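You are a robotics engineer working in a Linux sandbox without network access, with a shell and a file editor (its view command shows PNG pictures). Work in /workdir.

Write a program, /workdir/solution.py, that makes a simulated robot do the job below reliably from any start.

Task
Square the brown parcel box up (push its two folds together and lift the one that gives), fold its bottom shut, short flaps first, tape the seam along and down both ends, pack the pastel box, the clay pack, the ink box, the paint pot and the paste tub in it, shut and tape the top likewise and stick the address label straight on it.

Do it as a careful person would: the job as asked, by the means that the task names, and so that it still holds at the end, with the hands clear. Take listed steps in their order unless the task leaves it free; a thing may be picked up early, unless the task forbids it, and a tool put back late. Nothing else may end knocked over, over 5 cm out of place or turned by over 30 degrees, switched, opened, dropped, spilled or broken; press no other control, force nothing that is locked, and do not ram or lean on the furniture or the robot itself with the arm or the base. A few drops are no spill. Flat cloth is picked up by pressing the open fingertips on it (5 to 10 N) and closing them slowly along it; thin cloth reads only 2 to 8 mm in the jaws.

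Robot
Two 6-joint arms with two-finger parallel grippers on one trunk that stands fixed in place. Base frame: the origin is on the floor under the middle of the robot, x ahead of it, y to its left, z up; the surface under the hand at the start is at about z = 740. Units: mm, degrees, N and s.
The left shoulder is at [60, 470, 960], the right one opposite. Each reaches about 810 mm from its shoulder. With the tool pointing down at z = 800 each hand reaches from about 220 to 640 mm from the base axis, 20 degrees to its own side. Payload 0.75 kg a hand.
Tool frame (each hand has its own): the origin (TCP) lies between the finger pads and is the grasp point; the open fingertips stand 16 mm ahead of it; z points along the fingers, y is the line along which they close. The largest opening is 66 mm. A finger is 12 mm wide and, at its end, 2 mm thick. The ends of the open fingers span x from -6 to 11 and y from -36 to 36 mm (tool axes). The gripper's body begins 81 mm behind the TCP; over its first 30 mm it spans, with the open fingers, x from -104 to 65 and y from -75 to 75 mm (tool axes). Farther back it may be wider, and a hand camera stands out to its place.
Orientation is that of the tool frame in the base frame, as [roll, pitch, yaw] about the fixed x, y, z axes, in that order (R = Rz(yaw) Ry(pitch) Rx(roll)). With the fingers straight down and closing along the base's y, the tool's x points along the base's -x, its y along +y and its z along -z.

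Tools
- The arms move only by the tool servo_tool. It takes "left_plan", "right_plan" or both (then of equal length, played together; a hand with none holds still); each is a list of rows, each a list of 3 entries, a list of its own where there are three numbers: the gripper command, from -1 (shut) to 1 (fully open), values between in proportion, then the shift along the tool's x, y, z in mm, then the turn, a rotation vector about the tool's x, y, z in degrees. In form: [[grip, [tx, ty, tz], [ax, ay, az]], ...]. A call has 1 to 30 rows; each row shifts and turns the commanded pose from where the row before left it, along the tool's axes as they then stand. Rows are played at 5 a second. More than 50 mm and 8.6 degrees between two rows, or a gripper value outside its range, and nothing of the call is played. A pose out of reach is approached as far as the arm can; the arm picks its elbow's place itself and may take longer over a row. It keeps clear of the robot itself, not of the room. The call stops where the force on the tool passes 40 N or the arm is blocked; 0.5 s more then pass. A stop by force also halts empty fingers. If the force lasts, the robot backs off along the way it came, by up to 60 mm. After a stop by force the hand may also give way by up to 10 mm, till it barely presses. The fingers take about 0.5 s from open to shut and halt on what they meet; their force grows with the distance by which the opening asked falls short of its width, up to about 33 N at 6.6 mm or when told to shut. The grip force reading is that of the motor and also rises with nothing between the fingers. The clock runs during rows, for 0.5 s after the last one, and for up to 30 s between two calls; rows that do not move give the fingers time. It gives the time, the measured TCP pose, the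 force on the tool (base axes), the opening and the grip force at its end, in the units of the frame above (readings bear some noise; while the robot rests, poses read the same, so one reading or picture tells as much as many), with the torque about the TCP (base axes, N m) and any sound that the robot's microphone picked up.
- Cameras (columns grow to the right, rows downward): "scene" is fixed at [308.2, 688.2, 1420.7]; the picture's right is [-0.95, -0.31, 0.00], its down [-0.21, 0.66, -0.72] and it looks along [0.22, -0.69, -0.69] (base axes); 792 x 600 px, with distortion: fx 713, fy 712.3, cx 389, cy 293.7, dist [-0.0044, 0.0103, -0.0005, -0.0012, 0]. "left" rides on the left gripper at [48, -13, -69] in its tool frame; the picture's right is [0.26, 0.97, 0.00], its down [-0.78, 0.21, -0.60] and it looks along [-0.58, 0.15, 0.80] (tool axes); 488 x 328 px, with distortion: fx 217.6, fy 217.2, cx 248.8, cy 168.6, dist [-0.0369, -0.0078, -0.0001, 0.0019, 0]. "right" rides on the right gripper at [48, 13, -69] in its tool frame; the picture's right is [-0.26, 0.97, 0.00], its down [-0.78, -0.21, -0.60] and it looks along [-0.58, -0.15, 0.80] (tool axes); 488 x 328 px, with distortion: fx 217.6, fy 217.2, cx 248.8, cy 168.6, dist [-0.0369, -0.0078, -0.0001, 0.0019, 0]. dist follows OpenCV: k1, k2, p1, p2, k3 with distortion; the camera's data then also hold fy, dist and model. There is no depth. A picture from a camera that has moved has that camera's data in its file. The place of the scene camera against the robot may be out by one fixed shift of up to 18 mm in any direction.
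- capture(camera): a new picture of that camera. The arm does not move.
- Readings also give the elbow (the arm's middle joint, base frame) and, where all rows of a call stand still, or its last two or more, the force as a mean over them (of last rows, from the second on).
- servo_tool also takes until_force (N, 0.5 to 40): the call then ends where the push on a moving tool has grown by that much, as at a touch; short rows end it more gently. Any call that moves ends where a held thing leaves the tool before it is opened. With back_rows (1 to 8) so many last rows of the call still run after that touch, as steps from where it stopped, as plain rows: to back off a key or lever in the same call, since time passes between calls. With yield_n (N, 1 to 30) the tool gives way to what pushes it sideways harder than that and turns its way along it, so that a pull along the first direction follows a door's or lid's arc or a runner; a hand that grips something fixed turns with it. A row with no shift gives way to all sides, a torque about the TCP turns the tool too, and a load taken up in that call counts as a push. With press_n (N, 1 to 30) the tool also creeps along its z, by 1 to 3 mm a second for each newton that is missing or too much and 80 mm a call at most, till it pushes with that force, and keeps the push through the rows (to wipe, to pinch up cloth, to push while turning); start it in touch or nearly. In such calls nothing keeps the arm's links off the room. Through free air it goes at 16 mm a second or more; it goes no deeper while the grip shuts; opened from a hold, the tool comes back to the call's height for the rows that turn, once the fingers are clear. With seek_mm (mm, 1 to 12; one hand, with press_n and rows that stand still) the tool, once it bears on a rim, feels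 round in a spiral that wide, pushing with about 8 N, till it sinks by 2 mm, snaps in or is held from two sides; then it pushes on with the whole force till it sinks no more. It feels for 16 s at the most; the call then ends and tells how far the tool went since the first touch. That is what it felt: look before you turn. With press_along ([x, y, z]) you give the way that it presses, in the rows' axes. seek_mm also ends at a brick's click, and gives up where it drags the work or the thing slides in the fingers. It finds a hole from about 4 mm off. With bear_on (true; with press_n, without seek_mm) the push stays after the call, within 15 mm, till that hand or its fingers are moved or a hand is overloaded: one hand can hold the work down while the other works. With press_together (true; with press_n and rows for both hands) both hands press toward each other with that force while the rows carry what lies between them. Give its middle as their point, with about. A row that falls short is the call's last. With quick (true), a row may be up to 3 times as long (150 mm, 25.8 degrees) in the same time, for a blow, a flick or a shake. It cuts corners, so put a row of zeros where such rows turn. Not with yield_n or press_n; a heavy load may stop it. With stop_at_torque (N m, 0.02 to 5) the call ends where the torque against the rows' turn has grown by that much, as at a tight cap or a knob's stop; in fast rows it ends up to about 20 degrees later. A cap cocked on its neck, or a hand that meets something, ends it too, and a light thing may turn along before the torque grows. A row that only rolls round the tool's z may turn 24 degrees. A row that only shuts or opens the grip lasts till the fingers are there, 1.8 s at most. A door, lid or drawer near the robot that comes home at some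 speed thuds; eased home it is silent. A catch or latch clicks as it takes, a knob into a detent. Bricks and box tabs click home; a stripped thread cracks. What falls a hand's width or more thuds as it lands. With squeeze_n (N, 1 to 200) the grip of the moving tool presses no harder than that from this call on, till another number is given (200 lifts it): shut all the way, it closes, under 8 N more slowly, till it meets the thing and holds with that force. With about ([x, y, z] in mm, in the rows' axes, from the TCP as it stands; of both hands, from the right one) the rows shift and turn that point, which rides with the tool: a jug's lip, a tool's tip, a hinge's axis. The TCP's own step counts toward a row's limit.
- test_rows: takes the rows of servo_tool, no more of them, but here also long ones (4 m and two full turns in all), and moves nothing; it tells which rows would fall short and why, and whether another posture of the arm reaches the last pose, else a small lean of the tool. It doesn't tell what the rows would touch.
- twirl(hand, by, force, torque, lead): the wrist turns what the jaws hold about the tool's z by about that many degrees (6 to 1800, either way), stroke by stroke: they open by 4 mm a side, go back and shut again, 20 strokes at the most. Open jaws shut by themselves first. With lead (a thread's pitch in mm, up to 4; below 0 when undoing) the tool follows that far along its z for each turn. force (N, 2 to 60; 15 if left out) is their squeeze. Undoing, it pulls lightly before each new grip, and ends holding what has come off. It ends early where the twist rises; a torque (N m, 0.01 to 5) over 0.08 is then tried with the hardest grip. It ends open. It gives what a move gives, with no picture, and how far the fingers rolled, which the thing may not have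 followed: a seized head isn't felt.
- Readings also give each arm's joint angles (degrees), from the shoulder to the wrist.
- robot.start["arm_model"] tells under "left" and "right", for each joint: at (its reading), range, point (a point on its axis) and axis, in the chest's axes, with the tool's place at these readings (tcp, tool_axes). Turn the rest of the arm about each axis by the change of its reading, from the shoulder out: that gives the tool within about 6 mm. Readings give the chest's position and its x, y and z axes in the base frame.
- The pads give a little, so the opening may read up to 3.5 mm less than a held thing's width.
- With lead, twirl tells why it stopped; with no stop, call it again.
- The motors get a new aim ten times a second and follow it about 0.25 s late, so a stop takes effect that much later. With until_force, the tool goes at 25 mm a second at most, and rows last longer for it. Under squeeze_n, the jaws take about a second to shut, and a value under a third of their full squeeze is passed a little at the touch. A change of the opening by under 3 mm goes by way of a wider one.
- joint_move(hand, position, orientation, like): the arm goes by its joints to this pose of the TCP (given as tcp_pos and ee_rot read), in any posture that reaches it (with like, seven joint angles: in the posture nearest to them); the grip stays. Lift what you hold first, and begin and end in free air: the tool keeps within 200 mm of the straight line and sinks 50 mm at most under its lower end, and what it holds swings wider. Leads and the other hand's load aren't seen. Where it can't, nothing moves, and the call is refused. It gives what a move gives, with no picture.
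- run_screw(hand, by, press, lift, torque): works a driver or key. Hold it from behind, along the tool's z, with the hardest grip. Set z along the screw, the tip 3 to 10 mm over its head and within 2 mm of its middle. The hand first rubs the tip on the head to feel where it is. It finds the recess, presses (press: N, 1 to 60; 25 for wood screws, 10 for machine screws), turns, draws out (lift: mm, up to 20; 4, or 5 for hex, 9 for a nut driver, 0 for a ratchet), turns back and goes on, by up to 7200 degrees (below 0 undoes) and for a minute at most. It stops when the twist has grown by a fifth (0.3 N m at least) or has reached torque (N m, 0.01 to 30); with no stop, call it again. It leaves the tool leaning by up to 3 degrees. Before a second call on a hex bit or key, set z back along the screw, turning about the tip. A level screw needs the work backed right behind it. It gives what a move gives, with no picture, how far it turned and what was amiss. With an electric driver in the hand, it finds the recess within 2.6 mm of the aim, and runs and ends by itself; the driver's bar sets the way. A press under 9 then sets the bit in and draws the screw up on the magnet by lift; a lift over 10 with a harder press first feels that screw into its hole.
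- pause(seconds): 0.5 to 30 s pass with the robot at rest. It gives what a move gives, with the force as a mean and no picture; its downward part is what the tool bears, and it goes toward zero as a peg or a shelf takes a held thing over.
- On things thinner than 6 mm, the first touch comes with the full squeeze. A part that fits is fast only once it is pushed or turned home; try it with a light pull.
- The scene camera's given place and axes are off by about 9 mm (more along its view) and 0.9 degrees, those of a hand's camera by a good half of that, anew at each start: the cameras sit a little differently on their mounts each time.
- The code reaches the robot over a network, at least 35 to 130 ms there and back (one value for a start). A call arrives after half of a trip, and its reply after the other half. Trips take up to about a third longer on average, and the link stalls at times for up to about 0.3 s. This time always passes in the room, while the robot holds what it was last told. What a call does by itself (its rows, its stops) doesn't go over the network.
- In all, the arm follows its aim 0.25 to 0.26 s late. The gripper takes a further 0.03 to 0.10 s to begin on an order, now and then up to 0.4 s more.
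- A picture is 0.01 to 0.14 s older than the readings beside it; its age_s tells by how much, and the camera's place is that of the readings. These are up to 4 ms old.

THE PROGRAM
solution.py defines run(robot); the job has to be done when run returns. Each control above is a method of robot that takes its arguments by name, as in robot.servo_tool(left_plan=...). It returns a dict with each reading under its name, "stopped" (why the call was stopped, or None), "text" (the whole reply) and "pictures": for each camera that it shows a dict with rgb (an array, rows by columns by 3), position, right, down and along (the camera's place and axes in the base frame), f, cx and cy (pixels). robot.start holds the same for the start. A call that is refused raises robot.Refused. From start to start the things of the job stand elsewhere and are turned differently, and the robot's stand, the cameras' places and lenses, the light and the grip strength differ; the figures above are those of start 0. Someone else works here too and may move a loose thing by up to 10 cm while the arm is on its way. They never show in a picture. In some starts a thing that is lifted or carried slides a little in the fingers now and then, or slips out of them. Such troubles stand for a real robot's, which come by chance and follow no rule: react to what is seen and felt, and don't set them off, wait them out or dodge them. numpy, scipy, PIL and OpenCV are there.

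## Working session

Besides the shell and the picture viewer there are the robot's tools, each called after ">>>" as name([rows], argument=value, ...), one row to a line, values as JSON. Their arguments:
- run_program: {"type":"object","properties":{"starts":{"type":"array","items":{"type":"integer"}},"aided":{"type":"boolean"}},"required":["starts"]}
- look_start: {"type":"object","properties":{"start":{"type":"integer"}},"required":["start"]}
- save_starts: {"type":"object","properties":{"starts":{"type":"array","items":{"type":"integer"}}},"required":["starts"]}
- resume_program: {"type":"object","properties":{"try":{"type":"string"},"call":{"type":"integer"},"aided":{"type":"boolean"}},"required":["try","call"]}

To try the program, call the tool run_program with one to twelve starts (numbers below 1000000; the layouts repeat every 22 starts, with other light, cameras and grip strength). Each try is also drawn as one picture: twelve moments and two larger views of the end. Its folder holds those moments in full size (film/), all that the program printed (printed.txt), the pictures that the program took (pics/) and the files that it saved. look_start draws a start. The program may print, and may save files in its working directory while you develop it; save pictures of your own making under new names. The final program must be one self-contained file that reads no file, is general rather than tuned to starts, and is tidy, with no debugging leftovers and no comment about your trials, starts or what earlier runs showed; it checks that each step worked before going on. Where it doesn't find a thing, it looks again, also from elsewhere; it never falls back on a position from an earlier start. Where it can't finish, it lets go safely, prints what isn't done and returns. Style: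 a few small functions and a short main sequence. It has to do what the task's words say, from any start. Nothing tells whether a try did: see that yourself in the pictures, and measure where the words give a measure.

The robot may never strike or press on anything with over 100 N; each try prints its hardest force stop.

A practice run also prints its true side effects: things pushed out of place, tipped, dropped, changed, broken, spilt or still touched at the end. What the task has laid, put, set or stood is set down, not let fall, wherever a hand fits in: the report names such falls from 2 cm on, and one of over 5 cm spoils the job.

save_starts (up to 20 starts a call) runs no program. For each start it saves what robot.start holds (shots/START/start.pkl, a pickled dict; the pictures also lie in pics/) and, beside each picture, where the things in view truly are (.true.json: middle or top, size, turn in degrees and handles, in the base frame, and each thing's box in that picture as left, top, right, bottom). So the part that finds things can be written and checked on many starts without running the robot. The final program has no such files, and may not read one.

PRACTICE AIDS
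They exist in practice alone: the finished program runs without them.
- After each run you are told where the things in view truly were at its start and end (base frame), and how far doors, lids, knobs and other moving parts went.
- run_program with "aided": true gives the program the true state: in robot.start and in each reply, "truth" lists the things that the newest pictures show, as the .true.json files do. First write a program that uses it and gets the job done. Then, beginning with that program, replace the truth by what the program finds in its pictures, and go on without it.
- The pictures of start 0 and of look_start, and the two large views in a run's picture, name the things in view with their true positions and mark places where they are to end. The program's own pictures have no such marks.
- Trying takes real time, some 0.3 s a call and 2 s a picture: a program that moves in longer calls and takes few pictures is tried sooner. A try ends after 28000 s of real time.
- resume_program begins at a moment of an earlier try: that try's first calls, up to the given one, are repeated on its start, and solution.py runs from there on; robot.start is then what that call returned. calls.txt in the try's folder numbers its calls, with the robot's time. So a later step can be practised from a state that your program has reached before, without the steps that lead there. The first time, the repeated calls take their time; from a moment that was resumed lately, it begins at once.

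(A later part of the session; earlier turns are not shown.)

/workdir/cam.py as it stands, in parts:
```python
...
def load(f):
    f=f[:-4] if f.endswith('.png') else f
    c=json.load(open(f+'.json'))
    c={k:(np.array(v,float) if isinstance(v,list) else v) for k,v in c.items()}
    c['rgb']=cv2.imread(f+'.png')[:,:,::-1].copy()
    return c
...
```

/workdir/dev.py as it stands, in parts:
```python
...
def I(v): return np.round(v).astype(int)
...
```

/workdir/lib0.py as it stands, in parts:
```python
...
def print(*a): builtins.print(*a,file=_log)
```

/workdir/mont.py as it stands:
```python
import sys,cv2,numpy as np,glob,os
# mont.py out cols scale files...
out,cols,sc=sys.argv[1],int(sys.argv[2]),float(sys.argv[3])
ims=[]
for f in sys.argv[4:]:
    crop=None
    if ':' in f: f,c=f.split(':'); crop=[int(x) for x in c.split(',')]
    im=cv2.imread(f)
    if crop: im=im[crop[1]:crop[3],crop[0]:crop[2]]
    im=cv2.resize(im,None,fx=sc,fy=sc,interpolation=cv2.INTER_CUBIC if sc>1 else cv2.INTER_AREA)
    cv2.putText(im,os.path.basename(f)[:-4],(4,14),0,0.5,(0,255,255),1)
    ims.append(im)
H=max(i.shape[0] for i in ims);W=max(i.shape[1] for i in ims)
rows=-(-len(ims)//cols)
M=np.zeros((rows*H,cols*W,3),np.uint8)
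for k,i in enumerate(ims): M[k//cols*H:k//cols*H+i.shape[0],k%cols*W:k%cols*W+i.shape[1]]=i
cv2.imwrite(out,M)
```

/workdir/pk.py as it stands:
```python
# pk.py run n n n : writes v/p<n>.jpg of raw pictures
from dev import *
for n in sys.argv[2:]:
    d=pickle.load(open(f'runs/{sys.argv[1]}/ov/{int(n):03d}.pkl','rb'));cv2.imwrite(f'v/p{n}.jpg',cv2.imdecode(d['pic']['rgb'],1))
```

>>> run_program(starts=[20,17,4,3,14,8], aided=true)

```text
start 20: the program ran to its end; ended at 218 s after 144 calls; force stops 0; side effects: pc label is still touched; picture: runs/090_start20/film.png
truly, at the start (base frame, mm): brown parcel box middle [456.0, 25.0, 742.0], turned -101.0 degrees; pastel box middle [408.0, 384.0, 757.0], turned 18.0 degrees; brown parcel box inside top [418.0, 33.0, 823.0], turned -101.0 degrees; clay pack middle [389.0, 294.0, 760.0], turned 18.0 degrees; ink box middle [409.0, 216.0, 773.0], turned 18.0 degrees; paint pot middle [490.0, 325.0, 769.0], turned 108.0 degrees; paste tub middle [499.0, 245.0, 764.0], turned 108.0 degrees; address label middle [687.0, -177.0, 815.0], turned -62.0 degrees; brown parcel box back bottom flap middle [341.0, -115.0, 751.0], turned to 0.0 degrees (shut 90.0, open 0.0); brown parcel box front bottom flap middle [372.0, 42.0, 742.0], turned to 0.0 degrees (shut 90.0, open 0.0); brown parcel box left bottom flap middle [381.0, 70.0, 748.0], turned to 0.0 degrees (shut 90.0, open 0.0); brown parcel box back wall middle [426.0, -132.0, 751.0], turned to 178.0 degrees (shut 90.0, open 0.0); brown parcel box left wall middle [462.0, 55.0, 748.0], turned to 2.0 degrees (shut 90.0, open 0.0); goods tray middle [432.0, 307.0, 745.0], turned 18.0 degrees; brown parcel box back top flap middle [510.0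, -149.0, 751.0], turned to 0.0 degrees (shut 90.0, open 0.0); brown parcel box front top flap middle [541.0, 8.0, 742.0], turned to 0.0 degrees (shut 90.0, open 0.0)
truly, at the end (base frame, mm): brown parcel box middle [456.0, 25.0, 742.0], turned -101.0 degrees; pastel box middle [408.0, 384.0, 757.0], turned 18.0 degrees; brown parcel box inside top [418.0, 33.0, 823.0], turned -101.0 degrees; clay pack middle [389.0, 296.0, 760.0], turned 18.0 degrees; ink box middle [409.0, 218.0, 773.0], turned 18.0 degrees; paint pot middle [495.0, 313.0, 769.0], turned 108.0 degrees; paste tub middle [499.0, 243.0, 764.0], turned 107.0 degrees; address label middle [410.0, 4.0, 883.0], turned -102.0 degrees; brown parcel box front bottom flap middle [372.0, 42.0, 742.0], turned to 0.0 degrees (shut 90.0, open 0.0); brown parcel box left bottom flap middle [381.0, 70.0, 748.0], turned to 0.0 degrees (shut 90.0, open 0.0); brown parcel box left wall middle [462.0, 55.0, 748.0], turned to 2.0 degrees (shut 90.0, open 0.0); brown parcel box back bottom flap middle [341.0, -115.0, 751.0], turned to 0.0 degrees (shut 90.0, open 0.0); brown parcel box back wall middle [426.0, -132.0, 751.0], turned to 178.0 degrees (shut 90.0, open 0.0); goods tray middle [432.0, 307.0, 745.0], turned 18.0 degrees; brown parcel box left top flap middle [543.0, 39.0, 748.0], turned to 0.0 degrees (shut 90.0, open 0.0); brown parcel box front top flap middle [541.0, 8.0, 742.0], turned to 0.0 degrees (shut 90.0, open 0.0)
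truly, parts that move: brown parcel box back bottom flap turns from 90 (shut) to 0 (open) degrees: 0 at the start, 0 to 0 on the way, 0 at the end; brown parcel box front bottom flap turns from 90 (shut) to 0 (open) degrees: 0 at the start, 0 to 0 on the way, 0 at the end; brown parcel box left bottom flap turns from 90 (shut) to 0 (open) degrees: 0 at the start, 0 to 0 on the way, 0 at the end; brown parcel box back wall turns from 90 (shut) to 0 (open) degrees: 178 at the start, 178 to 178 on the way, 178 at the end; brown parcel box left wall turns from 90 (shut) to 0 (open) degrees: 2 at the start, 2 to 2 on the way, 2 at the end; brown parcel box back top flap turns from 90 (shut) to 0 (open) degrees: 0 at the start, 0 to 0 on the way, 0 at the end; brown parcel box front top flap turns from 90 (shut) to 0 (open) degrees: 0 at the start, 0 to 0 on the way, 0 at the end; brown parcel box left top flap turns from 90 (shut) to 0 (open) degrees: 0 at the start, 0 to 0 on the way, 0 at the end
DONE 359s

start 17: the program ran to its end; ended at 228 s after 158 calls; force stops 0; side effects: pc label is still touched; picture: runs/090_start17/film.png
truly, at the start (base frame, mm): pastel box middle [516.0, 298.0, 757.0], turned -80.0 degrees; brown parcel box inside top [384.0, -63.0, 823.0], turned -108.0 degrees; clay pack middle [429.0, 328.0, 760.0], turned -80.0 degrees; ink box middle [349.0, 320.0, 773.0], turned -80.0 degrees; paint pot middle [447.0, 225.0, 769.0], turned 10.0 degrees; paste tub middle [366.0, 226.0, 764.0], turned 10.0 degrees; address label middle [623.0, -315.0, 815.0], turned -120.0 degrees; brown parcel box left bottom flap middle [352.0, -21.0, 748.0], turned to 0.0 degrees (shut 90.0, open 0.0); brown parcel box front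 bottom flap middle [339.0, -48.0, 742.0], turned to 0.0 degrees (shut 90.0, open 0.0); brown parcel box back bottom flap middle [290.0, -201.0, 751.0], turned to 0.0 degrees (shut 90.0, open 0.0); brown parcel box left wall middle [431.0, -46.0, 748.0], turned to 2.0 degrees (shut 90.0, open 0.0); goods tray middle [437.0, 284.0, 745.0], turned -80.0 degrees; brown parcel box right bottom flap middle [284.0, -230.0, 745.0], turned to -0.0 degrees (shut 90.0, open 0.0); brown parcel box back wall middle [372.0, -227.0, 751.0], turned to 178.0 degrees (shut 90.0, open 0.0); brown parcel box right wall middle [363.0, -256.0, 745.0], turned to 2.0 degrees (shut 90.0, open 0.0); brown parcel box left top flap middle [509.0, -72.0, 748.0], turned to 0.0 degrees (shut 90.0, open 0.0)
truly, at the end (base frame, mm): brown parcel box middle [421.0, -75.0, 742.0], turned -108.0 degrees; pastel box middle [516.0, 298.0, 757.0], turned -80.0 degrees; brown parcel box inside top [384.0, -63.0, 823.0], turned -108.0 degrees; clay pack middle [432.0, 328.0, 760.0], turned -81.0 degrees; ink box middle [348.0, 319.0, 773.0], turned -80.0 degrees; paint pot middle [449.0, 224.0, 769.0], turned 9.0 degrees; paste tub middle [368.0, 224.0, 764.0], turned 9.0 degrees; address label middle [400.0, 8.0, 881.0], turned -96.0 degrees; brown parcel box left bottom flap middle [352.0, -21.0, 748.0], turned to 0.0 degrees (shut 90.0, open 0.0); brown parcel box front bottom flap middle [339.0, -48.0, 742.0], turned to 0.0 degrees (shut 90.0, open 0.0); brown parcel box left wall middle [431.0, -46.0, 748.0], turned to 2.0 degrees (shut 90.0, open 0.0); goods tray middle [437.0, 284.0, 745.0], turned -80.0 degrees; brown parcel box left top flap middle [509.0, -72.0, 748.0], turned to 0.0 degrees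 (shut 90.0, open 0.0); brown parcel box front top flap middle [503.0, -102.0, 742.0], turned to 0.0 degrees (shut 90.0, open 0.0); brown parcel box back bottom flap middle [290.0, -201.0, 751.0], turned to 0.0 degrees (shut 90.0, open 0.0); brown parcel box back wall middle [372.0, -227.0, 751.0], turned to 178.0 degrees (shut 90.0, open 0.0)
truly, parts that move: brown parcel box left bottom flap turns from 90 (shut) to 0 (open) degrees: 0 at the start, 0 to 0 on the way, 0 at the end; brown parcel box front bottom flap turns from 90 (shut) to 0 (open) degrees: 0 at the start, 0 to 0 on the way, 0 at the end; brown parcel box back bottom flap turns from 90 (shut) to 0 (open) degrees: 0 at the start, 0 to 0 on the way, 0 at the end; brown parcel box left wall turns from 90 (shut) to 0 (open) degrees: 2 at the start, 2 to 2 on the way, 2 at the end; brown parcel box right bottom flap turns from 90 (shut) to 0 (open) degrees: -0 at the start, -0 to -0 on the way, -0 at the end; brown parcel box back wall turns from 90 (shut) to 0 (open) degrees: 178 at the start, 178 to 178 on the way, 178 at the end; brown parcel box right wall turns from 90 (shut) to 0 (open) degrees: 2 at the start, 2 to 2 on the way, 2 at the end; brown parcel box left top flap turns from 90 (shut) to 0 (open) degrees: 0 at the start, 0 to 0 on the way, 0 at the end
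DONE 352s

start 4: the program ran to its end; ended at 260 s after 156 calls; force stops 0; side effects: pc label is still touched; picture: runs/090_start4/film.png
truly, at the start (base frame, mm): brown parcel box middle [496.0, -61.0, 742.0], turned -79.0 degrees; pastel box middle [565.0, 387.0, 757.0], turned 47.0 degrees; brown parcel box inside top [457.0, -69.0, 823.0], turned -79.0 degrees; clay pack middle [592.0, 299.0, 760.0], turned 47.0 degrees; ink box middle [647.0, 241.0, 773.0], turned 47.0 degrees; paint pot middle [664.0, 376.0, 769.0], turned 137.0 degrees; paste tub middle [712.0, 310.0, 764.0], turned 137.0 degrees; address label middle [715.0, -209.0, 815.0], turned -94.0 degrees; brown parcel box left bottom flap middle [409.0, -47.0, 748.0], turned to 0.0 degrees (shut 90.0, open 0.0); brown parcel box front bottom flap middle [411.0, -78.0, 742.0], turned to 0.0 degrees (shut 90.0, open 0.0); brown parcel box left wall middle [490.0, -31.0, 748.0], turned to 2.0 degrees (shut 90.0, open 0.0); brown parcel box back bottom flap middle [443.0, -235.0, 751.0], turned to 0.0 degrees (shut 90.0, open 0.0); brown parcel box back wall middle [527.0, -218.0, 751.0], turned to 178.0 degrees (shut 90.0, open 0.0); brown parcel box left top flap middle [571.0, -15.0, 748.0], turned to 0.0 degrees (shut 90.0, open 0.0); brown parcel box front top flap middle [581.0, -44.0, 742.0], turned to 0.0 degrees (shut 90.0, open 0.0)
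truly, at the end (base frame, mm): brown parcel box middle [496.0, -61.0, 742.0], turned -79.0 degrees; pastel box middle [565.0, 387.0, 757.0], turned 47.0 degrees; brown parcel box inside top [457.0, -69.0, 823.0], turned -79.0 degrees; clay pack middle [591.0, 297.0, 760.0], turned 47.0 degrees; ink box middle [646.0, 239.0, 773.0], turned 46.0 degrees; paint pot middle [658.0, 330.0, 766.0], turned 177.0 degrees; paste tub middle [723.0, 304.0, 764.0], turned 135.0 degrees; address label middle [409.0, 5.0, 882.0], turned -98.0 degrees; brown parcel box left bottom flap middle [409.0, -47.0, 748.0], turned to 0.0 degrees (shut 90.0, open 0.0); brown parcel box front bottom flap middle [411.0, -78.0, 742.0], turned to 0.0 degrees (shut 90.0, open 0.0); brown parcel box left wall middle [490.0, -31.0, 748.0], turned to 2.0 degrees (shut 90.0, open 0.0); goods tray middle [623.0, 332.0, 745.0], turned 47.0 degrees; brown parcel box left top flap middle [571.0, -15.0, 748.0], turned to 0.0 degrees (shut 90.0, open 0.0); brown parcel box front top flap middle [581.0, -44.0, 742.0], turned to 0.0 degrees (shut 90.0, open 0.0); brown parcel box back bottom flap middle [443.0, -235.0, 751.0], turned to 0.0 degrees (shut 90.0, open 0.0); brown parcel box back wall middle [527.0, -218.0, 751.0], turned to 178.0 degrees (shut 90.0, open 0.0)
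truly, parts that move: brown parcel box left bottom flap turns from 90 (shut) to 0 (open) degrees: 0 at the start, 0 to 0 on the way, 0 at the end; brown parcel box front bottom flap turns from 90 (shut) to 0 (open) degrees: 0 at the start, 0 to 0 on the way, 0 at the end; brown parcel box left wall turns from 90 (shut) to 0 (open) degrees: 2 at the start, 2 to 2 on the way, 2 at the end; brown parcel box back bottom flap turns from 90 (shut) to 0 (open) degrees: 0 at the start, 0 to 0 on the way, 0 at the end; brown parcel box back wall turns from 90 (shut) to 0 (open) degrees: 178 at the start, 178 to 178 on the way, 178 at the end; brown parcel box left top flap turns from 90 (shut) to 0 (open) degrees: 0 at the start, 0 to 0 on the way, 0 at the end; brown parcel box front top flap turns from 90 (shut) to 0 (open) degrees: 0 at the start, 0 to 0 on the way, 0 at the end; brown parcel box back top flap turns from 90 (shut) to 0 (open) degrees: 0 at the start, 0 to 0 on the way, 0 at the end
DONE 412s

start 3: the program ran to its end; ended at 226 s after 147 calls; force stops 0; side effects: pc label is still touched; picture: runs/090_start3/film.png
truly, at the start (base frame, mm): brown parcel box middle [399.0, -77.0, 742.0], turned -96.0 degrees; pastel box middle [339.0, 301.0, 757.0], turned 79.0 degrees; brown parcel box inside top [360.0, -73.0, 823.0], turned -96.0 degrees; clay pack middle [409.0, 242.0, 760.0], turned 79.0 degrees; ink box middle [487.0, 222.0, 773.0], turned 79.0 degrees; paint pot middle [429.0, 345.0, 769.0], turned 169.0 degrees; paste tub middle [505.0, 315.0, 764.0], turned 169.0 degrees; address label middle [617.0, -337.0, 815.0], turned -100.0 degrees; brown parcel box front bottom flap middle [313.0, -68.0, 742.0], turned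 to 0.0 degrees (shut 90.0, open 0.0); brown parcel box left bottom flap middle [320.0, -39.0, 748.0], turned to 0.0 degrees (shut 90.0, open 0.0); brown parcel box back bottom flap middle [297.0, -227.0, 751.0], turned to 0.0 degrees (shut 90.0, open 0.0); brown parcel box left wall middle [402.0, -47.0, 748.0], turned to 2.0 degrees (shut 90.0, open 0.0); brown parcel box back wall middle [383.0, -236.0, 751.0], turned to 178.0 degrees (shut 90.0, open 0.0); goods tray middle [418.0, 286.0, 745.0], turned 79.0 degrees; brown parcel box left top flap middle [484.0, -55.0, 748.0], turned to 0.0 degrees (shut 90.0, open 0.0); brown parcel box front top flap middle [485.0, -85.0, 742.0], turned to 0.0 degrees (shut 90.0, open 0.0)
truly, at the end (base frame, mm): brown parcel box middle [399.0, -77.0, 742.0], turned -96.0 degrees; pastel box middle [339.0, 301.0, 757.0], turned 79.0 degrees; brown parcel box inside top [360.0, -73.0, 823.0], turned -96.0 degrees; clay pack middle [410.0, 240.0, 760.0], turned 79.0 degrees; ink box middle [492.0, 221.0, 773.0], turned 80.0 degrees; paint pot middle [432.0, 337.0, 769.0], turned 168.0 degrees; paste tub middle [507.0, 314.0, 764.0], turned 169.0 degrees; address label middle [398.0, 3.0, 886.0], turned -97.0 degrees; brown parcel box left bottom flap middle [320.0, -39.0, 748.0], turned to 0.0 degrees (shut 90.0, open 0.0); brown parcel box left wall middle [402.0, -47.0, 748.0], turned to 2.0 degrees (shut 90.0, open 0.0); brown parcel box front bottom flap middle [313.0, -68.0, 742.0], turned to 0.0 degrees (shut 90.0, open 0.0); brown parcel box left top flap middle [484.0, -55.0, 748.0], turned to 0.0 degrees (shut 90.0, open 0.0); brown parcel box front top flap middle [485.0, -85.0, 742.0], turned to 0.0 degrees (shut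 90.0, open 0.0); goods tray middle [418.0, 286.0, 745.0], turned 79.0 degrees; brown parcel box back bottom flap middle [297.0, -227.0, 751.0], turned to 0.0 degrees (shut 90.0, open 0.0); brown parcel box back wall middle [383.0, -236.0, 751.0], turned to 178.0 degrees (shut 90.0, open 0.0)
truly, parts that move: brown parcel box front bottom flap turns from 90 (shut) to 0 (open) degrees: 0 at the start, 0 to 0 on the way, 0 at the end; brown parcel box left bottom flap turns from 90 (shut) to 0 (open) degrees: 0 at the start, 0 to 0 on the way, 0 at the end; brown parcel box back bottom flap turns from 90 (shut) to 0 (open) degrees: 0 at the start, 0 to 0 on the way, 0 at the end; brown parcel box left wall turns from 90 (shut) to 0 (open) degrees: 2 at the start, 2 to 2 on the way, 2 at the end; brown parcel box back wall turns from 90 (shut) to 0 (open) degrees: 178 at the start, 178 to 178 on the way, 178 at the end; brown parcel box left top flap turns from 90 (shut) to 0 (open) degrees: 0 at the start, 0 to 0 on the way, 0 at the end; brown parcel box front top flap turns from 90 (shut) to 0 (open) degrees: 0 at the start, 0 to 0 on the way, 0 at the end; brown parcel box back top flap turns from 90 (shut) to 0 (open) degrees: 0 at the start, 0 to 0 on the way, 0 at the end
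DONE 352s

start 14: the program ran to its end; ended at 208 s after 137 calls; force stops 0; side effects: pc label is still touched; picture: runs/090_start14/film.png
truly, at the start (base frame, mm): brown parcel box middle [465.0, 25.0, 742.0], turned -90.0 degrees; pastel box middle [519.0, 267.0, 757.0], turned 114.0 degrees; brown parcel box inside top [425.0, 25.0, 823.0], turned -90.0 degrees; clay pack middle [610.0, 259.0, 760.0], turned 114.0 degrees; ink box middle [685.0, 287.0, 773.0], turned 114.0 degrees; paint pot middle [568.0, 355.0, 769.0], turned -156.0 degrees; paste tub middle [647.0, 374.0, 764.0], turned -156.0 degrees; address label middle [679.0, -130.0, 815.0], turned -90.0 degrees; goods tray middle [592.0, 300.0, 745.0], turned 114.0 degrees; brown parcel box back bottom flap middle [379.0, -135.0, 751.0], turned to 0.0 degrees (shut 90.0, open 0.0); brown parcel box back wall middle [465.0, -135.0, 751.0], turned to 178.0 degrees (shut 90.0, open 0.0); brown parcel box front bottom flap middle [379.0, 25.0, 742.0], turned to 0.0 degrees (shut 90.0, open 0.0); brown parcel box left bottom flap middle [383.0, 55.0, 748.0], turned to 0.0 degrees (shut 90.0, open 0.0); brown parcel box left wall middle [465.0, 55.0, 748.0], turned to 2.0 degrees (shut 90.0, open 0.0); brown parcel box back top flap middle [551.0, -135.0, 751.0], turned to 0.0 degrees (shut 90.0, open 0.0); brown parcel box front top flap middle [551.0, 25.0, 742.0], turned to 0.0 degrees (shut 90.0, open 0.0)
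truly, at the end (base frame, mm): brown parcel box middle [465.0, 25.0, 742.0], turned -90.0 degrees; pastel box middle [519.0, 267.0, 757.0], turned 114.0 degrees; brown parcel box inside top [425.0, 25.0, 823.0], turned -90.0 degrees; clay pack middle [609.0, 258.0, 760.0], turned 113.0 degrees; ink box middle [693.0, 284.0, 773.0], turned 113.0 degrees; paint pot middle [569.0, 354.0, 769.0], turned -162.0 degrees; paste tub middle [648.0, 370.0, 764.0], turned -157.0 degrees; address label middle [408.0, -3.0, 881.0], turned -97.0 degrees; brown parcel box left bottom flap middle [383.0, 55.0, 748.0], turned to 0.0 degrees (shut 90.0, open 0.0); brown parcel box front bottom flap middle [379.0, 25.0, 742.0], turned to 0.0 degrees (shut 90.0, open 0.0); brown parcel box left wall middle [465.0, 55.0, 748.0], turned to 2.0 degrees (shut 90.0, open 0.0); brown parcel box back bottom flap middle [379.0, -135.0, 751.0], turned to 0.0 degrees (shut 90.0, open 0.0); goods tray middle [592.0, 300.0, 745.0], turned 114.0 degrees; brown parcel box back wall middle [465.0, -135.0, 751.0], turned to 178.0 degrees (shut 90.0, open 0.0); brown parcel box left top flap middle [547.0, 55.0, 748.0], turned to 0.0 degrees (shut 90.0, open 0.0); brown parcel box front top flap middle [551.0, 25.0, 742.0], turned to 0.0 degrees (shut 90.0, open 0.0)
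truly, parts that move: brown parcel box back bottom flap turns from 90 (shut) to 0 (open) degrees: 0 at the start, 0 to 0 on the way, 0 at the end; brown parcel box back wall turns from 90 (shut) to 0 (open) degrees: 178 at the start, 178 to 178 on the way, 178 at the end; brown parcel box front bottom flap turns from 90 (shut) to 0 (open) degrees: 0 at the start, 0 to 0 on the way, 0 at the end; brown parcel box left bottom flap turns from 90 (shut) to 0 (open) degrees: 0 at the start, 0 to 0 on the way, 0 at the end; brown parcel box left wall turns from 90 (shut) to 0 (open) degrees: 2 at the start, 2 to 2 on the way, 2 at the end; brown parcel box back top flap turns from 90 (shut) to 0 (open) degrees: 0 at the start, 0 to 0 on the way, 0 at the end; brown parcel box front top flap turns from 90 (shut) to 0 (open) degrees: 0 at the start, 0 to 0 on the way, 0 at the end; brown parcel box right wall turns from 90 (shut) to 0 (open) degrees: 2 at the start, 2 to 2 on the way, 2 at the end
DONE 324s

start 8: the program ran to its end; ended at 181 s after 127 calls; force stops 0; side effects: pc label is still touched; picture: runs/090_start8/film.png
truly, at the start (base frame, mm): brown parcel box middle [492.0, 20.0, 742.0], turned -81.0 degrees; pastel box middle [387.0, 393.0, 757.0], turned 42.0 degrees; brown parcel box inside top [453.0, 13.0, 823.0], turned -81.0 degrees; clay pack middle [406.0, 303.0, 760.0], turned 42.0 degrees; ink box middle [456.0, 240.0, 773.0], turned 42.0 degrees; paint pot middle [485.0, 373.0, 769.0], turned 132.0 degrees; paste tub middle [527.0, 303.0, 764.0], turned 132.0 degrees; address label middle [692.0, -167.0, 815.0], turned -68.0 degrees; brown parcel box front bottom flap middle [407.0, 6.0, 742.0], turned to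 0.0 degrees (shut 90.0, open 0.0); brown parcel box left bottom flap middle [406.0, 36.0, 748.0], turned to 0.0 degrees (shut 90.0, open 0.0); brown parcel box back bottom flap middle [432.0, -152.0, 751.0], turned to 0.0 degrees (shut 90.0, open 0.0); brown parcel box left wall middle [488.0, 50.0, 748.0], turned to 2.0 degrees (shut 90.0, open 0.0); brown parcel box back wall middle [518.0, -138.0, 751.0], turned to 178.0 degrees (shut 90.0, open 0.0); brown parcel box left top flap middle [569.0, 63.0, 748.0], turned to 0.0 degrees (shut 90.0, open 0.0); brown parcel box front top flap middle [578.0, 33.0, 742.0], turned to 0.0 degrees (shut 90.0, open 0.0); brown parcel box back top flap middle [603.0, -124.0, 751.0], turned to 0.0 degrees (shut 90.0, open 0.0)
truly, at the end (base frame, mm): brown parcel box middle [492.0, 20.0, 742.0], turned -81.0 degrees; pastel box middle [387.0, 393.0, 757.0], turned 42.0 degrees; brown parcel box inside top [453.0, 13.0, 823.0], turned -81.0 degrees; clay pack middle [404.0, 305.0, 760.0], turned 42.0 degrees; ink box middle [456.0, 240.0, 773.0], turned 42.0 degrees; paint pot middle [485.0, 373.0, 769.0], turned 132.0 degrees; paste tub middle [527.0, 303.0, 764.0], turned 132.0 degrees; address label middle [404.0, 9.0, 882.0], turned -99.0 degrees; brown parcel box left bottom flap middle [406.0, 36.0, 748.0], turned to 0.0 degrees (shut 90.0, open 0.0); brown parcel box front bottom flap middle [407.0, 6.0, 742.0], turned to 0.0 degrees (shut 90.0, open 0.0); brown parcel box left wall middle [488.0, 50.0, 748.0], turned to 2.0 degrees (shut 90.0, open 0.0); goods tray middle [440.0, 333.0, 745.0], turned 42.0 degrees; brown parcel box back bottom flap middle [432.0, -152.0, 751.0], turned to 0.0 degrees (shut 90.0,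 open 0.0); brown parcel box left top flap middle [569.0, 63.0, 748.0], turned to 0.0 degrees (shut 90.0, open 0.0); brown parcel box back wall middle [518.0, -138.0, 751.0], turned to 178.0 degrees (shut 90.0, open 0.0); brown parcel box front top flap middle [578.0, 33.0, 742.0], turned to 0.0 degrees (shut 90.0, open 0.0)
truly, parts that move: brown parcel box front bottom flap turns from 90 (shut) to 0 (open) degrees: 0 at the start, 0 to 0 on the way, 0 at the end; brown parcel box left bottom flap turns from 90 (shut) to 0 (open) degrees: 0 at the start, 0 to 0 on the way, 0 at the end; brown parcel box back bottom flap turns from 90 (shut) to 0 (open) degrees: 0 at the start, 0 to 0 on the way, 0 at the end; brown parcel box left wall turns from 90 (shut) to 0 (open) degrees: 2 at the start, 2 to 2 on the way, 2 at the end; brown parcel box back wall turns from 90 (shut) to 0 (open) degrees: 178 at the start, 178 to 178 on the way, 178 at the end; brown parcel box left top flap turns from 90 (shut) to 0 (open) degrees: 0 at the start, 0 to 0 on the way, 0 at the end; brown parcel box front top flap turns from 90 (shut) to 0 (open) degrees: 0 at the start, 0 to 0 on the way, 0 at the end; brown parcel box back top flap turns from 90 (shut) to 0 (open) degrees: 0 at the start, 0 to 0 on the way, 0 at the end
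DONE 271s
```

```bash
cd /workdir; sed -n 15,28p /tmp/top.txt; grep -h "LABEL\|take_label:13\|take_label:14" runs/090_*/log.txt | cut -c1-110 | sed 's/|.*//'; grep -h "^NOTE\|PRINT\|left the" runs/090_*/log.txt | grep -v "'name': '[pci]" | cut -c1-220; for s in 20 3; do grep -h "take_label\|\? t" runs/090_start$s/log.txt | cut -c1-20 | tr '\n' ' '; ls runs/090_start$s/ov/*.pkl | sed 's/.*\///' | head -22| tr '\n' ' '; echo; done
```

```text
top - 13:13:54 up 46 min,  0 users,  load average: 0.08, 0.10, 0.02
Tasks: 80 total, 1 running, 79 sleep, 0 d-sleep, 0 stopped, 0 zombie
%Cpu(s):  0.0 us,  2.4 sy,  0.0 ni, 97.6 id,  0.0 wa,  0.0 hi,  0.0 si,  0.0 st 
MiB Mem :   3984.8 total,   3585.7 free,    339.0 used,    284.2 buff/cache     
MiB Swap:      0.0 total,      0.0 free,      0.0 used.   3645.8 avail Mem 

  PID USER      PR  NI    VIRT    RES    SHR S  %CPU  %MEM     TIME+ COMMAND
    1 root      10 -10   65308  13164  10204 S   0.0   0.3   0:09.49 process_a+
    2 root      20   0       0      0      0 S   0.0   0.0   0:00.00 kthreadd
    3 root      20   0       0      0      0 S   0.0   0.0   0:00.00 pool_work+
    4 root       0 -20       0      0      0 I   0.0   0.0   0:00.00 kworker/R+
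    5 root       0 -20       0      0      0 I   0.0   0.0   0:00.00 kworker/R+
    6 root       0 -20       0      0      0 I   0.0   0.0   0:00.00 kworker/R+
    7 root       0 -20       0      0      0 I   0.0   0.0   0:00.00 kworker/R+
 fit LABEL #28 right ok q0.71 n20 s10 x[673.9 -125.6 -0.4] err[-5.1 4.4 -0.4] 0.1s
 fit LABEL #25 right ok q0.71 n18 s9 x[674.3 -126. -0.3] err[-4.7 4. -0.3] 0.0s
 fit LABEL #31 right ok q0.71 n30 s15 x[673.5 -125.9 -0.1] err[-5.5 4.1 -0.1] 0.0s
#39 take_label:13 t67 r:[582 -124 839] e[0 1 0] F[4 5 -3] w0 
#40 take_label:14 t70 r:[514 -124 949] e[0 1 1] F[2 2 -2] w0 
 fit LABEL #28 right NO q0.35 n12 s2 x[649.3 -334.5 -30.5] err[26.3 -19.5 -0.5] 0.1s
 fit LABEL #31 right NO q0.29 n17 s2 x[653. -335.2 -30.3] err[30. -20.2 -0.3] 0.1s
 fit LABEL #28 right NO q0.35 n12 s2 x[649.3 -334.5 -30.5] err[26.3 -19.5 -0.5] 0.1s
 fit LABEL #34 right ok q0.71 n14 s7 x[624.1 -320.4 -30.5] err[1.1 -5.4 -0.5] 0.1s
 fit LABEL #31 right ok q0.68 n19 s9 x[622.7 -318.5 -30.4] err[-0.3 -3.5 -0.4] 0.0s
 fit LABEL #28 right ok q0.71 n12 s6 x[622.8 -318.5 -30.4] err[-0.2 -3.5 -0.4] 0.0s
 fit LABEL #25 right NO q0.66 n10 s5 x[622.6 -318.4 -30.4] err[-0.4 -3.4 -0.4] 0.0s
 fit LABEL #37 right ok q0.71 n28 s14 x[621.6 -318.3 -30.5] err[-1.4 -3.3 -0.5] 0.0s
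#46 take_label:13 t75 r:[543 -272 838] e[0 0 -1] F[5 3 -4] w0
#47 take_label:14 t78 r:[485 -237 949] e[0 0 1] F[0 0 -3] w0
 fit LABEL #28 right ok q0.68 n23 s11 x[681.8 -173. 29.5] err[-5.2 4. 1.5] 0.1s
 fit LABEL #25 right ok q0.68 n22 s11 x[681.6 -173.3 29.7] err[-5.4 3.7 1.7] 0.0s
 fit LABEL #31 right ok q0.70 n27 s13 x[681.2 -172.4 29.6] err[-5.8 4.6 1.6] 0.0s
#39 take_label:13 t68 r:[604 -221 839] e[1 2 0] F[5 3 -4] w0
#40 take_label:14 t71 r:[544 -254 949] e[0 2 0] F[4 2 -2] w0
 fit LABEL #28 right ok q0.68 n13 s5 x[628. -336.5 -11.5] err[11. 0.5 -1.5] 0.1s
 fit LABEL #25 right ok q0.61 n15 s6 x[625.7 -335. -10.3] err[8.7 2. -0.3] 0.0s
 fit LABEL #31 right ok q0.70 n32 s16 x[621.5 -334.7 -9.4] err[4.5 2.3 0.6] 0.0s
#39 take_label:13 t70 r:[534 -319 839] e[0 0 -1] F[4 2 -4] w0 
#40 take_label:14 t72 r:[467 -306 950] e[0 0 1] F[2 0 -2] w0 
 fit LABEL #28 right ok q0.68 n25 s12 x[710.8 -210.7 -4.1] err[-4.2 -1.7 -0.1] 0.1s
 fit LABEL #25 right ok q0.68 n25 s12 x[710.1 -210.8 -4.1] err[-4.9 -1.8 -0.1] 0.0s
 fit LABEL #31 right ok q0.70 n29 s14 x[709.9 -211.2 -4.2] err[-5.1 -2.2 -0.2] 0.0s
#38 take_label:13 t71 r:[619 -202 840] e[1 2 0] F[5 4 -4] w0 
#39 take_label:14 t73 r:[551 -199 950] e[1 1 1] F[4 3 -1] w0 
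 fit LABEL #28 right ok q0.68 n23 s11 x[690.1 -169.2 23.2] err[-1.9 -2.2 1.2] 0.1s
 fit LABEL #25 right ok q0.68 n22 s11 x[690.2 -169.5 23.2] err[-1.8 -2.5 1.2] 0.0s
 fit LABEL #31 right ok q0.70 n27 s13 x[690.9 -170.7 22.6] err[-1.1 -3.7 0.6] 0.0s
#40 take_label:13 t70 r:[606 -207 840] e[0 1 1] F[4 3 -3] w0 
#41 take_label:14 t72 r:[543 -234 949] e[-1 1 1] F[4 2 -3] w0 
NOTE [674.3 -126. -0.3] 0 {'name': 'address label' 'centre': [554.0 -130.0 921.0] 'size': [76.0 114.0 0.0] 'yaw': -91.0 'tilt': 39 'foot_top_z': [889.0 954.0]}
NOTE {'name': 'address label' 'centre': [408.0 -3.0 885.0] 'size': [76.0 114.0 0.0] 'yaw': -97.0 'tilt': 37 'foot_top_z': [853.0 916.0]}
NOTE [622.8 -318.5 -30.4] 0 {'name': 'address label' 'centre': [515.0 -250.0 923.0] 'size': [76.0 114.0 0.0] 'yaw': -120.0 'tilt': 38 'foot_top_z': [891.0 955.0]}
NOTE {'name': 'address label' 'centre': [399.0 9.0 883.0] 'size': [76.0 114.0 0.0] 'yaw': -96.0 'tilt': 40 'foot_top_z': [850.0 917.0]}
NOTE [681.6 -173.3 29.7] -16 {'name': 'address label' 'centre': [575.0 -234.0 922.0] 'size': [76.0 114.0 0.0] 'yaw': -65.0 'tilt': 37 'foot_top_z': [886.0 958.0]}
NOTE {'name': 'address label' 'centre': [410.0 5.0 888.0] 'size': [76.0 114.0 0.0] 'yaw': -102.0 'tilt': 36 'foot_top_z': [853.0 923.0]}
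NOTE [625.7 -335. -10.3] 0 {'name': 'address label' 'centre': [492.0 -312.0 925.0] 'size': [76.0 114.0 0.0] 'yaw': -100.0 'tilt': 39 'foot_top_z': [891.0 959.0]}
NOTE {'name': 'address label' 'centre': [398.0 3.0 891.0] 'size': [76.0 114.0 0.0] 'yaw': -97.0 'tilt': 36 'foot_top_z': [859.0 922.0]}
NOTE [710.1 -210.8 -4.1] 0 {'name': 'address label' 'centre': [591.0 -201.0 920.0] 'size': [76.0 114.0 0.0] 'yaw': -95.0 'tilt': 38 'foot_top_z': [888.0 953.0]}
NOTE {'name': 'address label' 'centre': [408.0 6.0 885.0] 'size': [76.0 114.0 0.0] 'yaw': -98.0 'tilt': 38 'foot_top_z': [853.0 917.0]}
NOTE [690.2 -169.5 23.2] -8 {'name': 'address label' 'centre': [574.0 -212.0 921.0] 'size': [76.0 114.0 0.0] 'yaw': -69.0 'tilt': 37 'foot_top_z': [887.0 955.0]}
NOTE {'name': 'address label' 'centre': [402.0 11.0 885.0] 'size': [76.0 114.0 0.0] 'yaw': -99.0 'tilt': 41 'foot_top_z': [849.0 921.0]}
NOTE a hand fell short
NOTE a hand fell short
NOTE a hand fell short
#21 ? t41 l:[319 327 #29 take_label:3 t59 #30 take_label:4 t60 #32 take_label:6 t61 #33 take_label:7 t62 #34 take_label:7 t63 #36 take_label:9 t65 #38 take_label:12 t6 #39 take_label:13 t6 #40 take_label:14 t7 #42 ? t75 r:[364 6 9 #45 ? t77 l:[403 54  #47 ? t81 l:[319 327 #68 ? t112 l:[393 29 #69 ? t113 l:[392 29 #90 ? t143 l:[412 21 #91 ? t145 l:[412 21 #110 ? t173 l:[492 3 #111 ? t175 l:[492 3 #131 ? t203 l:[499 2 #132 ? t205 l:[499 2 001.pkl 002.pkl 006.pkl 010.pkl 011.pkl 014.pkl 015.pkl 019.pkl 020.pkl 025.pkl 028.pkl 031.pkl 035.pkl 037.pkl 041.pkl 043.pkl 044.pkl 046.pkl 050.pkl 053.pkl 056.pkl 060.pkl 
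#21 ? t42 l:[320 328 #29 take_label:3 t60 #30 take_label:4 t61 #32 take_label:6 t62 #33 take_label:7 t63 #34 take_label:7 t64 #36 take_label:9 t66 #38 take_label:12 t6 #39 take_label:13 t7 #40 take_label:14 t7 #42 ? t75 r:[367 7 9 #45 ? t78 l:[401 55  #47 ? t82 l:[319 331 #69 ? t113 l:[412 24 #70 ? t115 l:[414 24 #92 ? t144 l:[494 22 #93 ? t146 l:[492 22 #113 ? t177 l:[430 3 #114 ? t179 l:[431 3 #134 ? t210 l:[508 3 #135 ? t212 l:[508 3 001.pkl 002.pkl 006.pkl 010.pkl 011.pkl 014.pkl 015.pkl 019.pkl 020.pkl 025.pkl 028.pkl 031.pkl 035.pkl 037.pkl 041.pkl 043.pkl 044.pkl 046.pkl 050.pkl 053.pkl 056.pkl 060.pkl grep: warning: stray \ before ?
grep: warning: stray \ before ?
```

```bash
cd /workdir; grep -B5 "NOTE a hand fell" runs/090_*/log.txt | cut -c10-260 | sed 's/log.txt//; s/| box.*//'; python3 pk.py 090_start20 35 37 41 43 44 46; python3 mont.py v/a.png 3 1 v/p{35,37,41,43,44,46}.jpg
```

```text
start8/- fit ink_box #77 left ok q0.47 n16 s4 x[459.5 250.4 42.6] err[3.5 10.4 0.6] 0.0s
start8/- fit ink_box #74 left NO q0.23 n15 s0 x[459.8 250.6 42.7] err[3.8 10.6 0.7] 0.0s
start8/- #83 left hand out of reach approached as far as the arm can: row 13 (row 13: joint 4 at its end (1 is at the shoulder); short by 8.0 mm and 8.0 degrees)
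start8/- TEXT [('left_joint angles' [35.3 1.9 0.0 123.0 175.3 -40.7 122.5]) ('right_joint angles' [78.7 50.2 0.0 60.9 -70.3 84.8 20.8])]
start8/-#84 pick_good:6 t139 l:[368 270 883] e[-1 0 -1] F[0 1 2] w66 
start8/:NOTE a hand fell short

start8/-#98 look:2 t154 l:[471 421 906] e[-1 0 -2] F[-1 0 1] w66 
start8/- TEXT [('left_joint angles' [9.0 3.9 0.0 116.7 175.0 -38.9 31.9]) ('right_joint angles' [78.7 50.3 0.0 60.9 -70.3 84.8 20.8])]
start8/-#98 look:2 t154 l:[471 421 906] e[-1 0 -2] F[-1 0 1] w66 
start8/- TEXT [('left_joint angles' [9.0 3.9 0.0 116.7 175.0 -38.9 31.9]) ('right_joint angles' [78.7 50.3 0.0 60.9 -70.3 84.8 20.8])]
start8/-#98 look:2 t154 l:[471 421 906] e[-1 0 -2] F[-1 0 1] w66 
start8/:NOTE a hand fell short

start8/-#112 look:2 t166 l:[513 357 906] e[-1 0 -2] F[0 0 1] w66 
start8/- TEXT [('left_joint angles' [15.9 11.2 0.0 107.6 175.5 -37.3 29.8]) ('right_joint angles' [78.7 50.3 0.0 60.9 -70.3 84.8 20.8])]
start8/-#112 look:2 t166 l:[513 357 906] e[-1 0 -2] F[0 0 1] w66 
start8/- TEXT [('left_joint angles' [15.9 11.2 0.0 107.6 175.5 -37.3 29.8]) ('right_joint angles' [78.7 50.3 0.0 60.9 -70.3 84.8 20.8])]
start8/-#112 look:2 t166 l:[513 357 906] e[-1 0 -2] F[0 0 1] w66 
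start8/:NOTE a hand fell short
```

View /workdir/v/a.png

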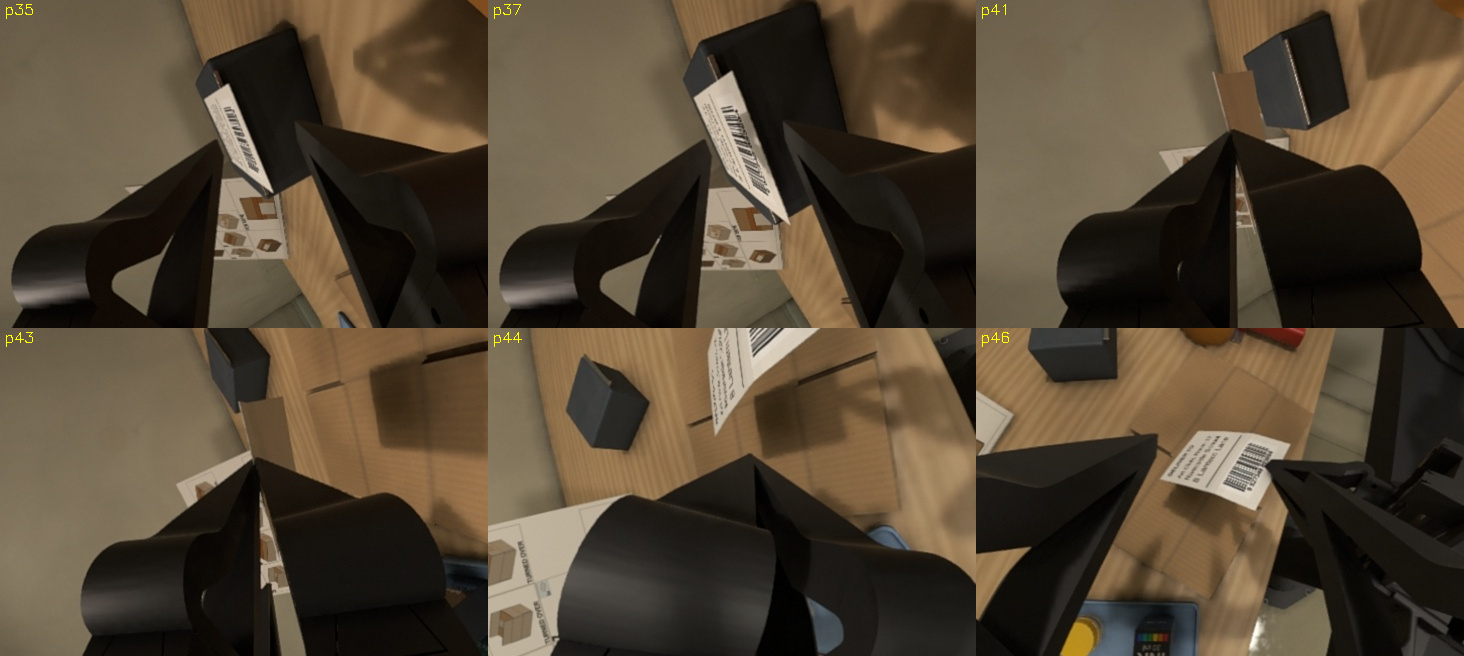

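```bash
cd /workdir; python3 - <<'E'
from dev import *
for f in sorted(glob.glob('runs/090_start8/ov/0[5-8]*.pkl')):
    d=pickle.load(open(f,'rb'));print(f[-7:-4],d['where'],I(d['r']['left_joint angles']))
E
grep -h WARN runs/090_*/log.txt | cut -c1-100 | sort | uniq -c; grep -h "fit [pci]" runs/090_*/log.txt | awk '{print $2,$5}' | sort | uniq -c; for s in 20 17 4 3 14; do echo $s $(grep -c "look:2" runs/090_start$s/log.txt); done;  grep -h "take_label:12" runs/090_*/log.txt | cut -c1-70; ls runs/090_start4/ov/*.pkl | tail -2; ls runs/090_start4/pics | tail -3
```

```text
051 look:4 [  34    2    0  114  -37   42 -130]
054 look:4 [  22   -9    0  130   -6   33 -143]
057 look:4 [ 63  -2   0 134 -62  59 -67]
062 pick_good:10 [ 47  17   0 118 -39  50 112]
064 pick_good:10 [ 44  22   0 119 -43  44 115]
074 look:4 [  34    1    0  114  -37   41 -129]
077 look:4 [  16    8    0  110   -1   36 -152]
082 look:4 [ 59  10   0 120 119 -58 108]
      1  WARN ? {'arms': (-7 12)}
      1  WARN look:2 {'arms': (-29 8)}
      1  WARN look:2 {'arms': (-3 8)}
      1  WARN pick_good:6 {'arms': (-18 0)}
      1  WARN pick_good:6 {'arms': (-4 8)}
      1  WARN pick_good:6 {'arms': (-7 10)}
      1  WARN pick_good:7 {'left reach': (-1 2)}
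      1  WARN pick_good:8 {'left reach': (-1 0)}
     15 clay_pack NO
      2 clay_pack guess
     32 clay_pack ok
     16 ink_box NO
     34 ink_box ok
      4 paint_pot NO
     30 paint_pot ok
     11 paste_tub NO
      1 paste_tub guess
     28 paste_tub ok
20 25
17 27
4 29
3 25
14 23
#38 take_label:12 t65 r:[632 -122 824] e[1 4 5] F[-9 -6 11] w0 | box[4
#45 take_label:12 t73 r:[587 -298 825] e[2 -2 7] F[4 2 0] w0
#38 take_label:12 t66 r:[647 -197 823] e[2 2 4] F[-10 -5 10] w1
#38 take_label:12 t67 r:[585 -328 822] e[2 -1 4] F[-11 -4 10] w0 | box
#37 take_label:12 t68 r:[668 -205 820] e[1 3 1] F[-8 -2 7] w2 | box[49
#39 take_label:12 t67 r:[652 -189 827] e[1 -1 8] F[6 3 -1] w0 | box[49
runs/090_start4/ov/153.pkl
runs/090_start4/ov/156.pkl
182_left.png
186_left.json
186_left.png
```

```bash
cd /workdir; grep -A9 "ink_box #77" runs/090_start8/log.txt | head -12 | cut -c1-200 | sed 's/| box.*//'; sed -n 78,81p runs/090_start8/calls.txt; python3 pk.py 090_start4 147 150 153 156; python3 mont.py v/a.png 4 1.3 v/p{147,150,153,156}.jpg:110,20,400,260
```

```text
 fit ink_box #77 left ok q0.52 n16 s5 x[458.2 245.1 46.3] err[2.2 5.1 4.3] 0.1s
 fit ink_box #74 left NO q0.17 n14 s-0 x[458.6 246. 46.8] err[2.6 6. 4.8] 0.0s
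 fit ink_box #77 left ok q0.52 n16 s5 x[458.2 245. 46.3] err[2.2 5. 4.3] 0.1s
 #78 left hand out of reach approached as far as the arm can: row 8 (row 8: the arm would meet the other arm; short by 6.0 mm and 2.0 degrees)
#80 look:2 t134 l:[389 237 916] e[-1 3 -6] F[0 0 2] w66 
#80 look:2 t134 l:[389 237 916] e[-1 3 -6] F[0 0 2] w66 
 fit ink_box #82 left ok q0.58 n16 s6 x[459.7 252. 42.5] err[3.7 12. 0.5] 0.1s
 fit ink_box #77 left ok q0.47 n16 s4 x[459.5 250.4 42.6] err[3.5 10.4 0.6] 0.0s
 fit ink_box #74 left NO q0.23 n15 s0 x[459.8 250.6 42.7] err[3.8 10.6 0.7] 0.0s
 #83 left hand out of reach approached as far as the arm can: row 13 (row 13: joint 4 at its end (1 is at the shoulder); short by 8.0 mm and 8.0 degrees)
 TEXT [('left_joint angles' [35.3 1.9 0.0 123.0 175.3 -40.7 122.5]) ('right_joint angles' [78.7 50.2 0.0 60.9 -70.3 84.8 20.8])]
#84 pick_good:6 t139 l:[368 270 883] e[-1 0 -1] F[0 1 2] w66 
78 128.8 s servo_tool
79 133.0 s joint_move
80 133.8 s servo_tool
81 134.8 s pause
```

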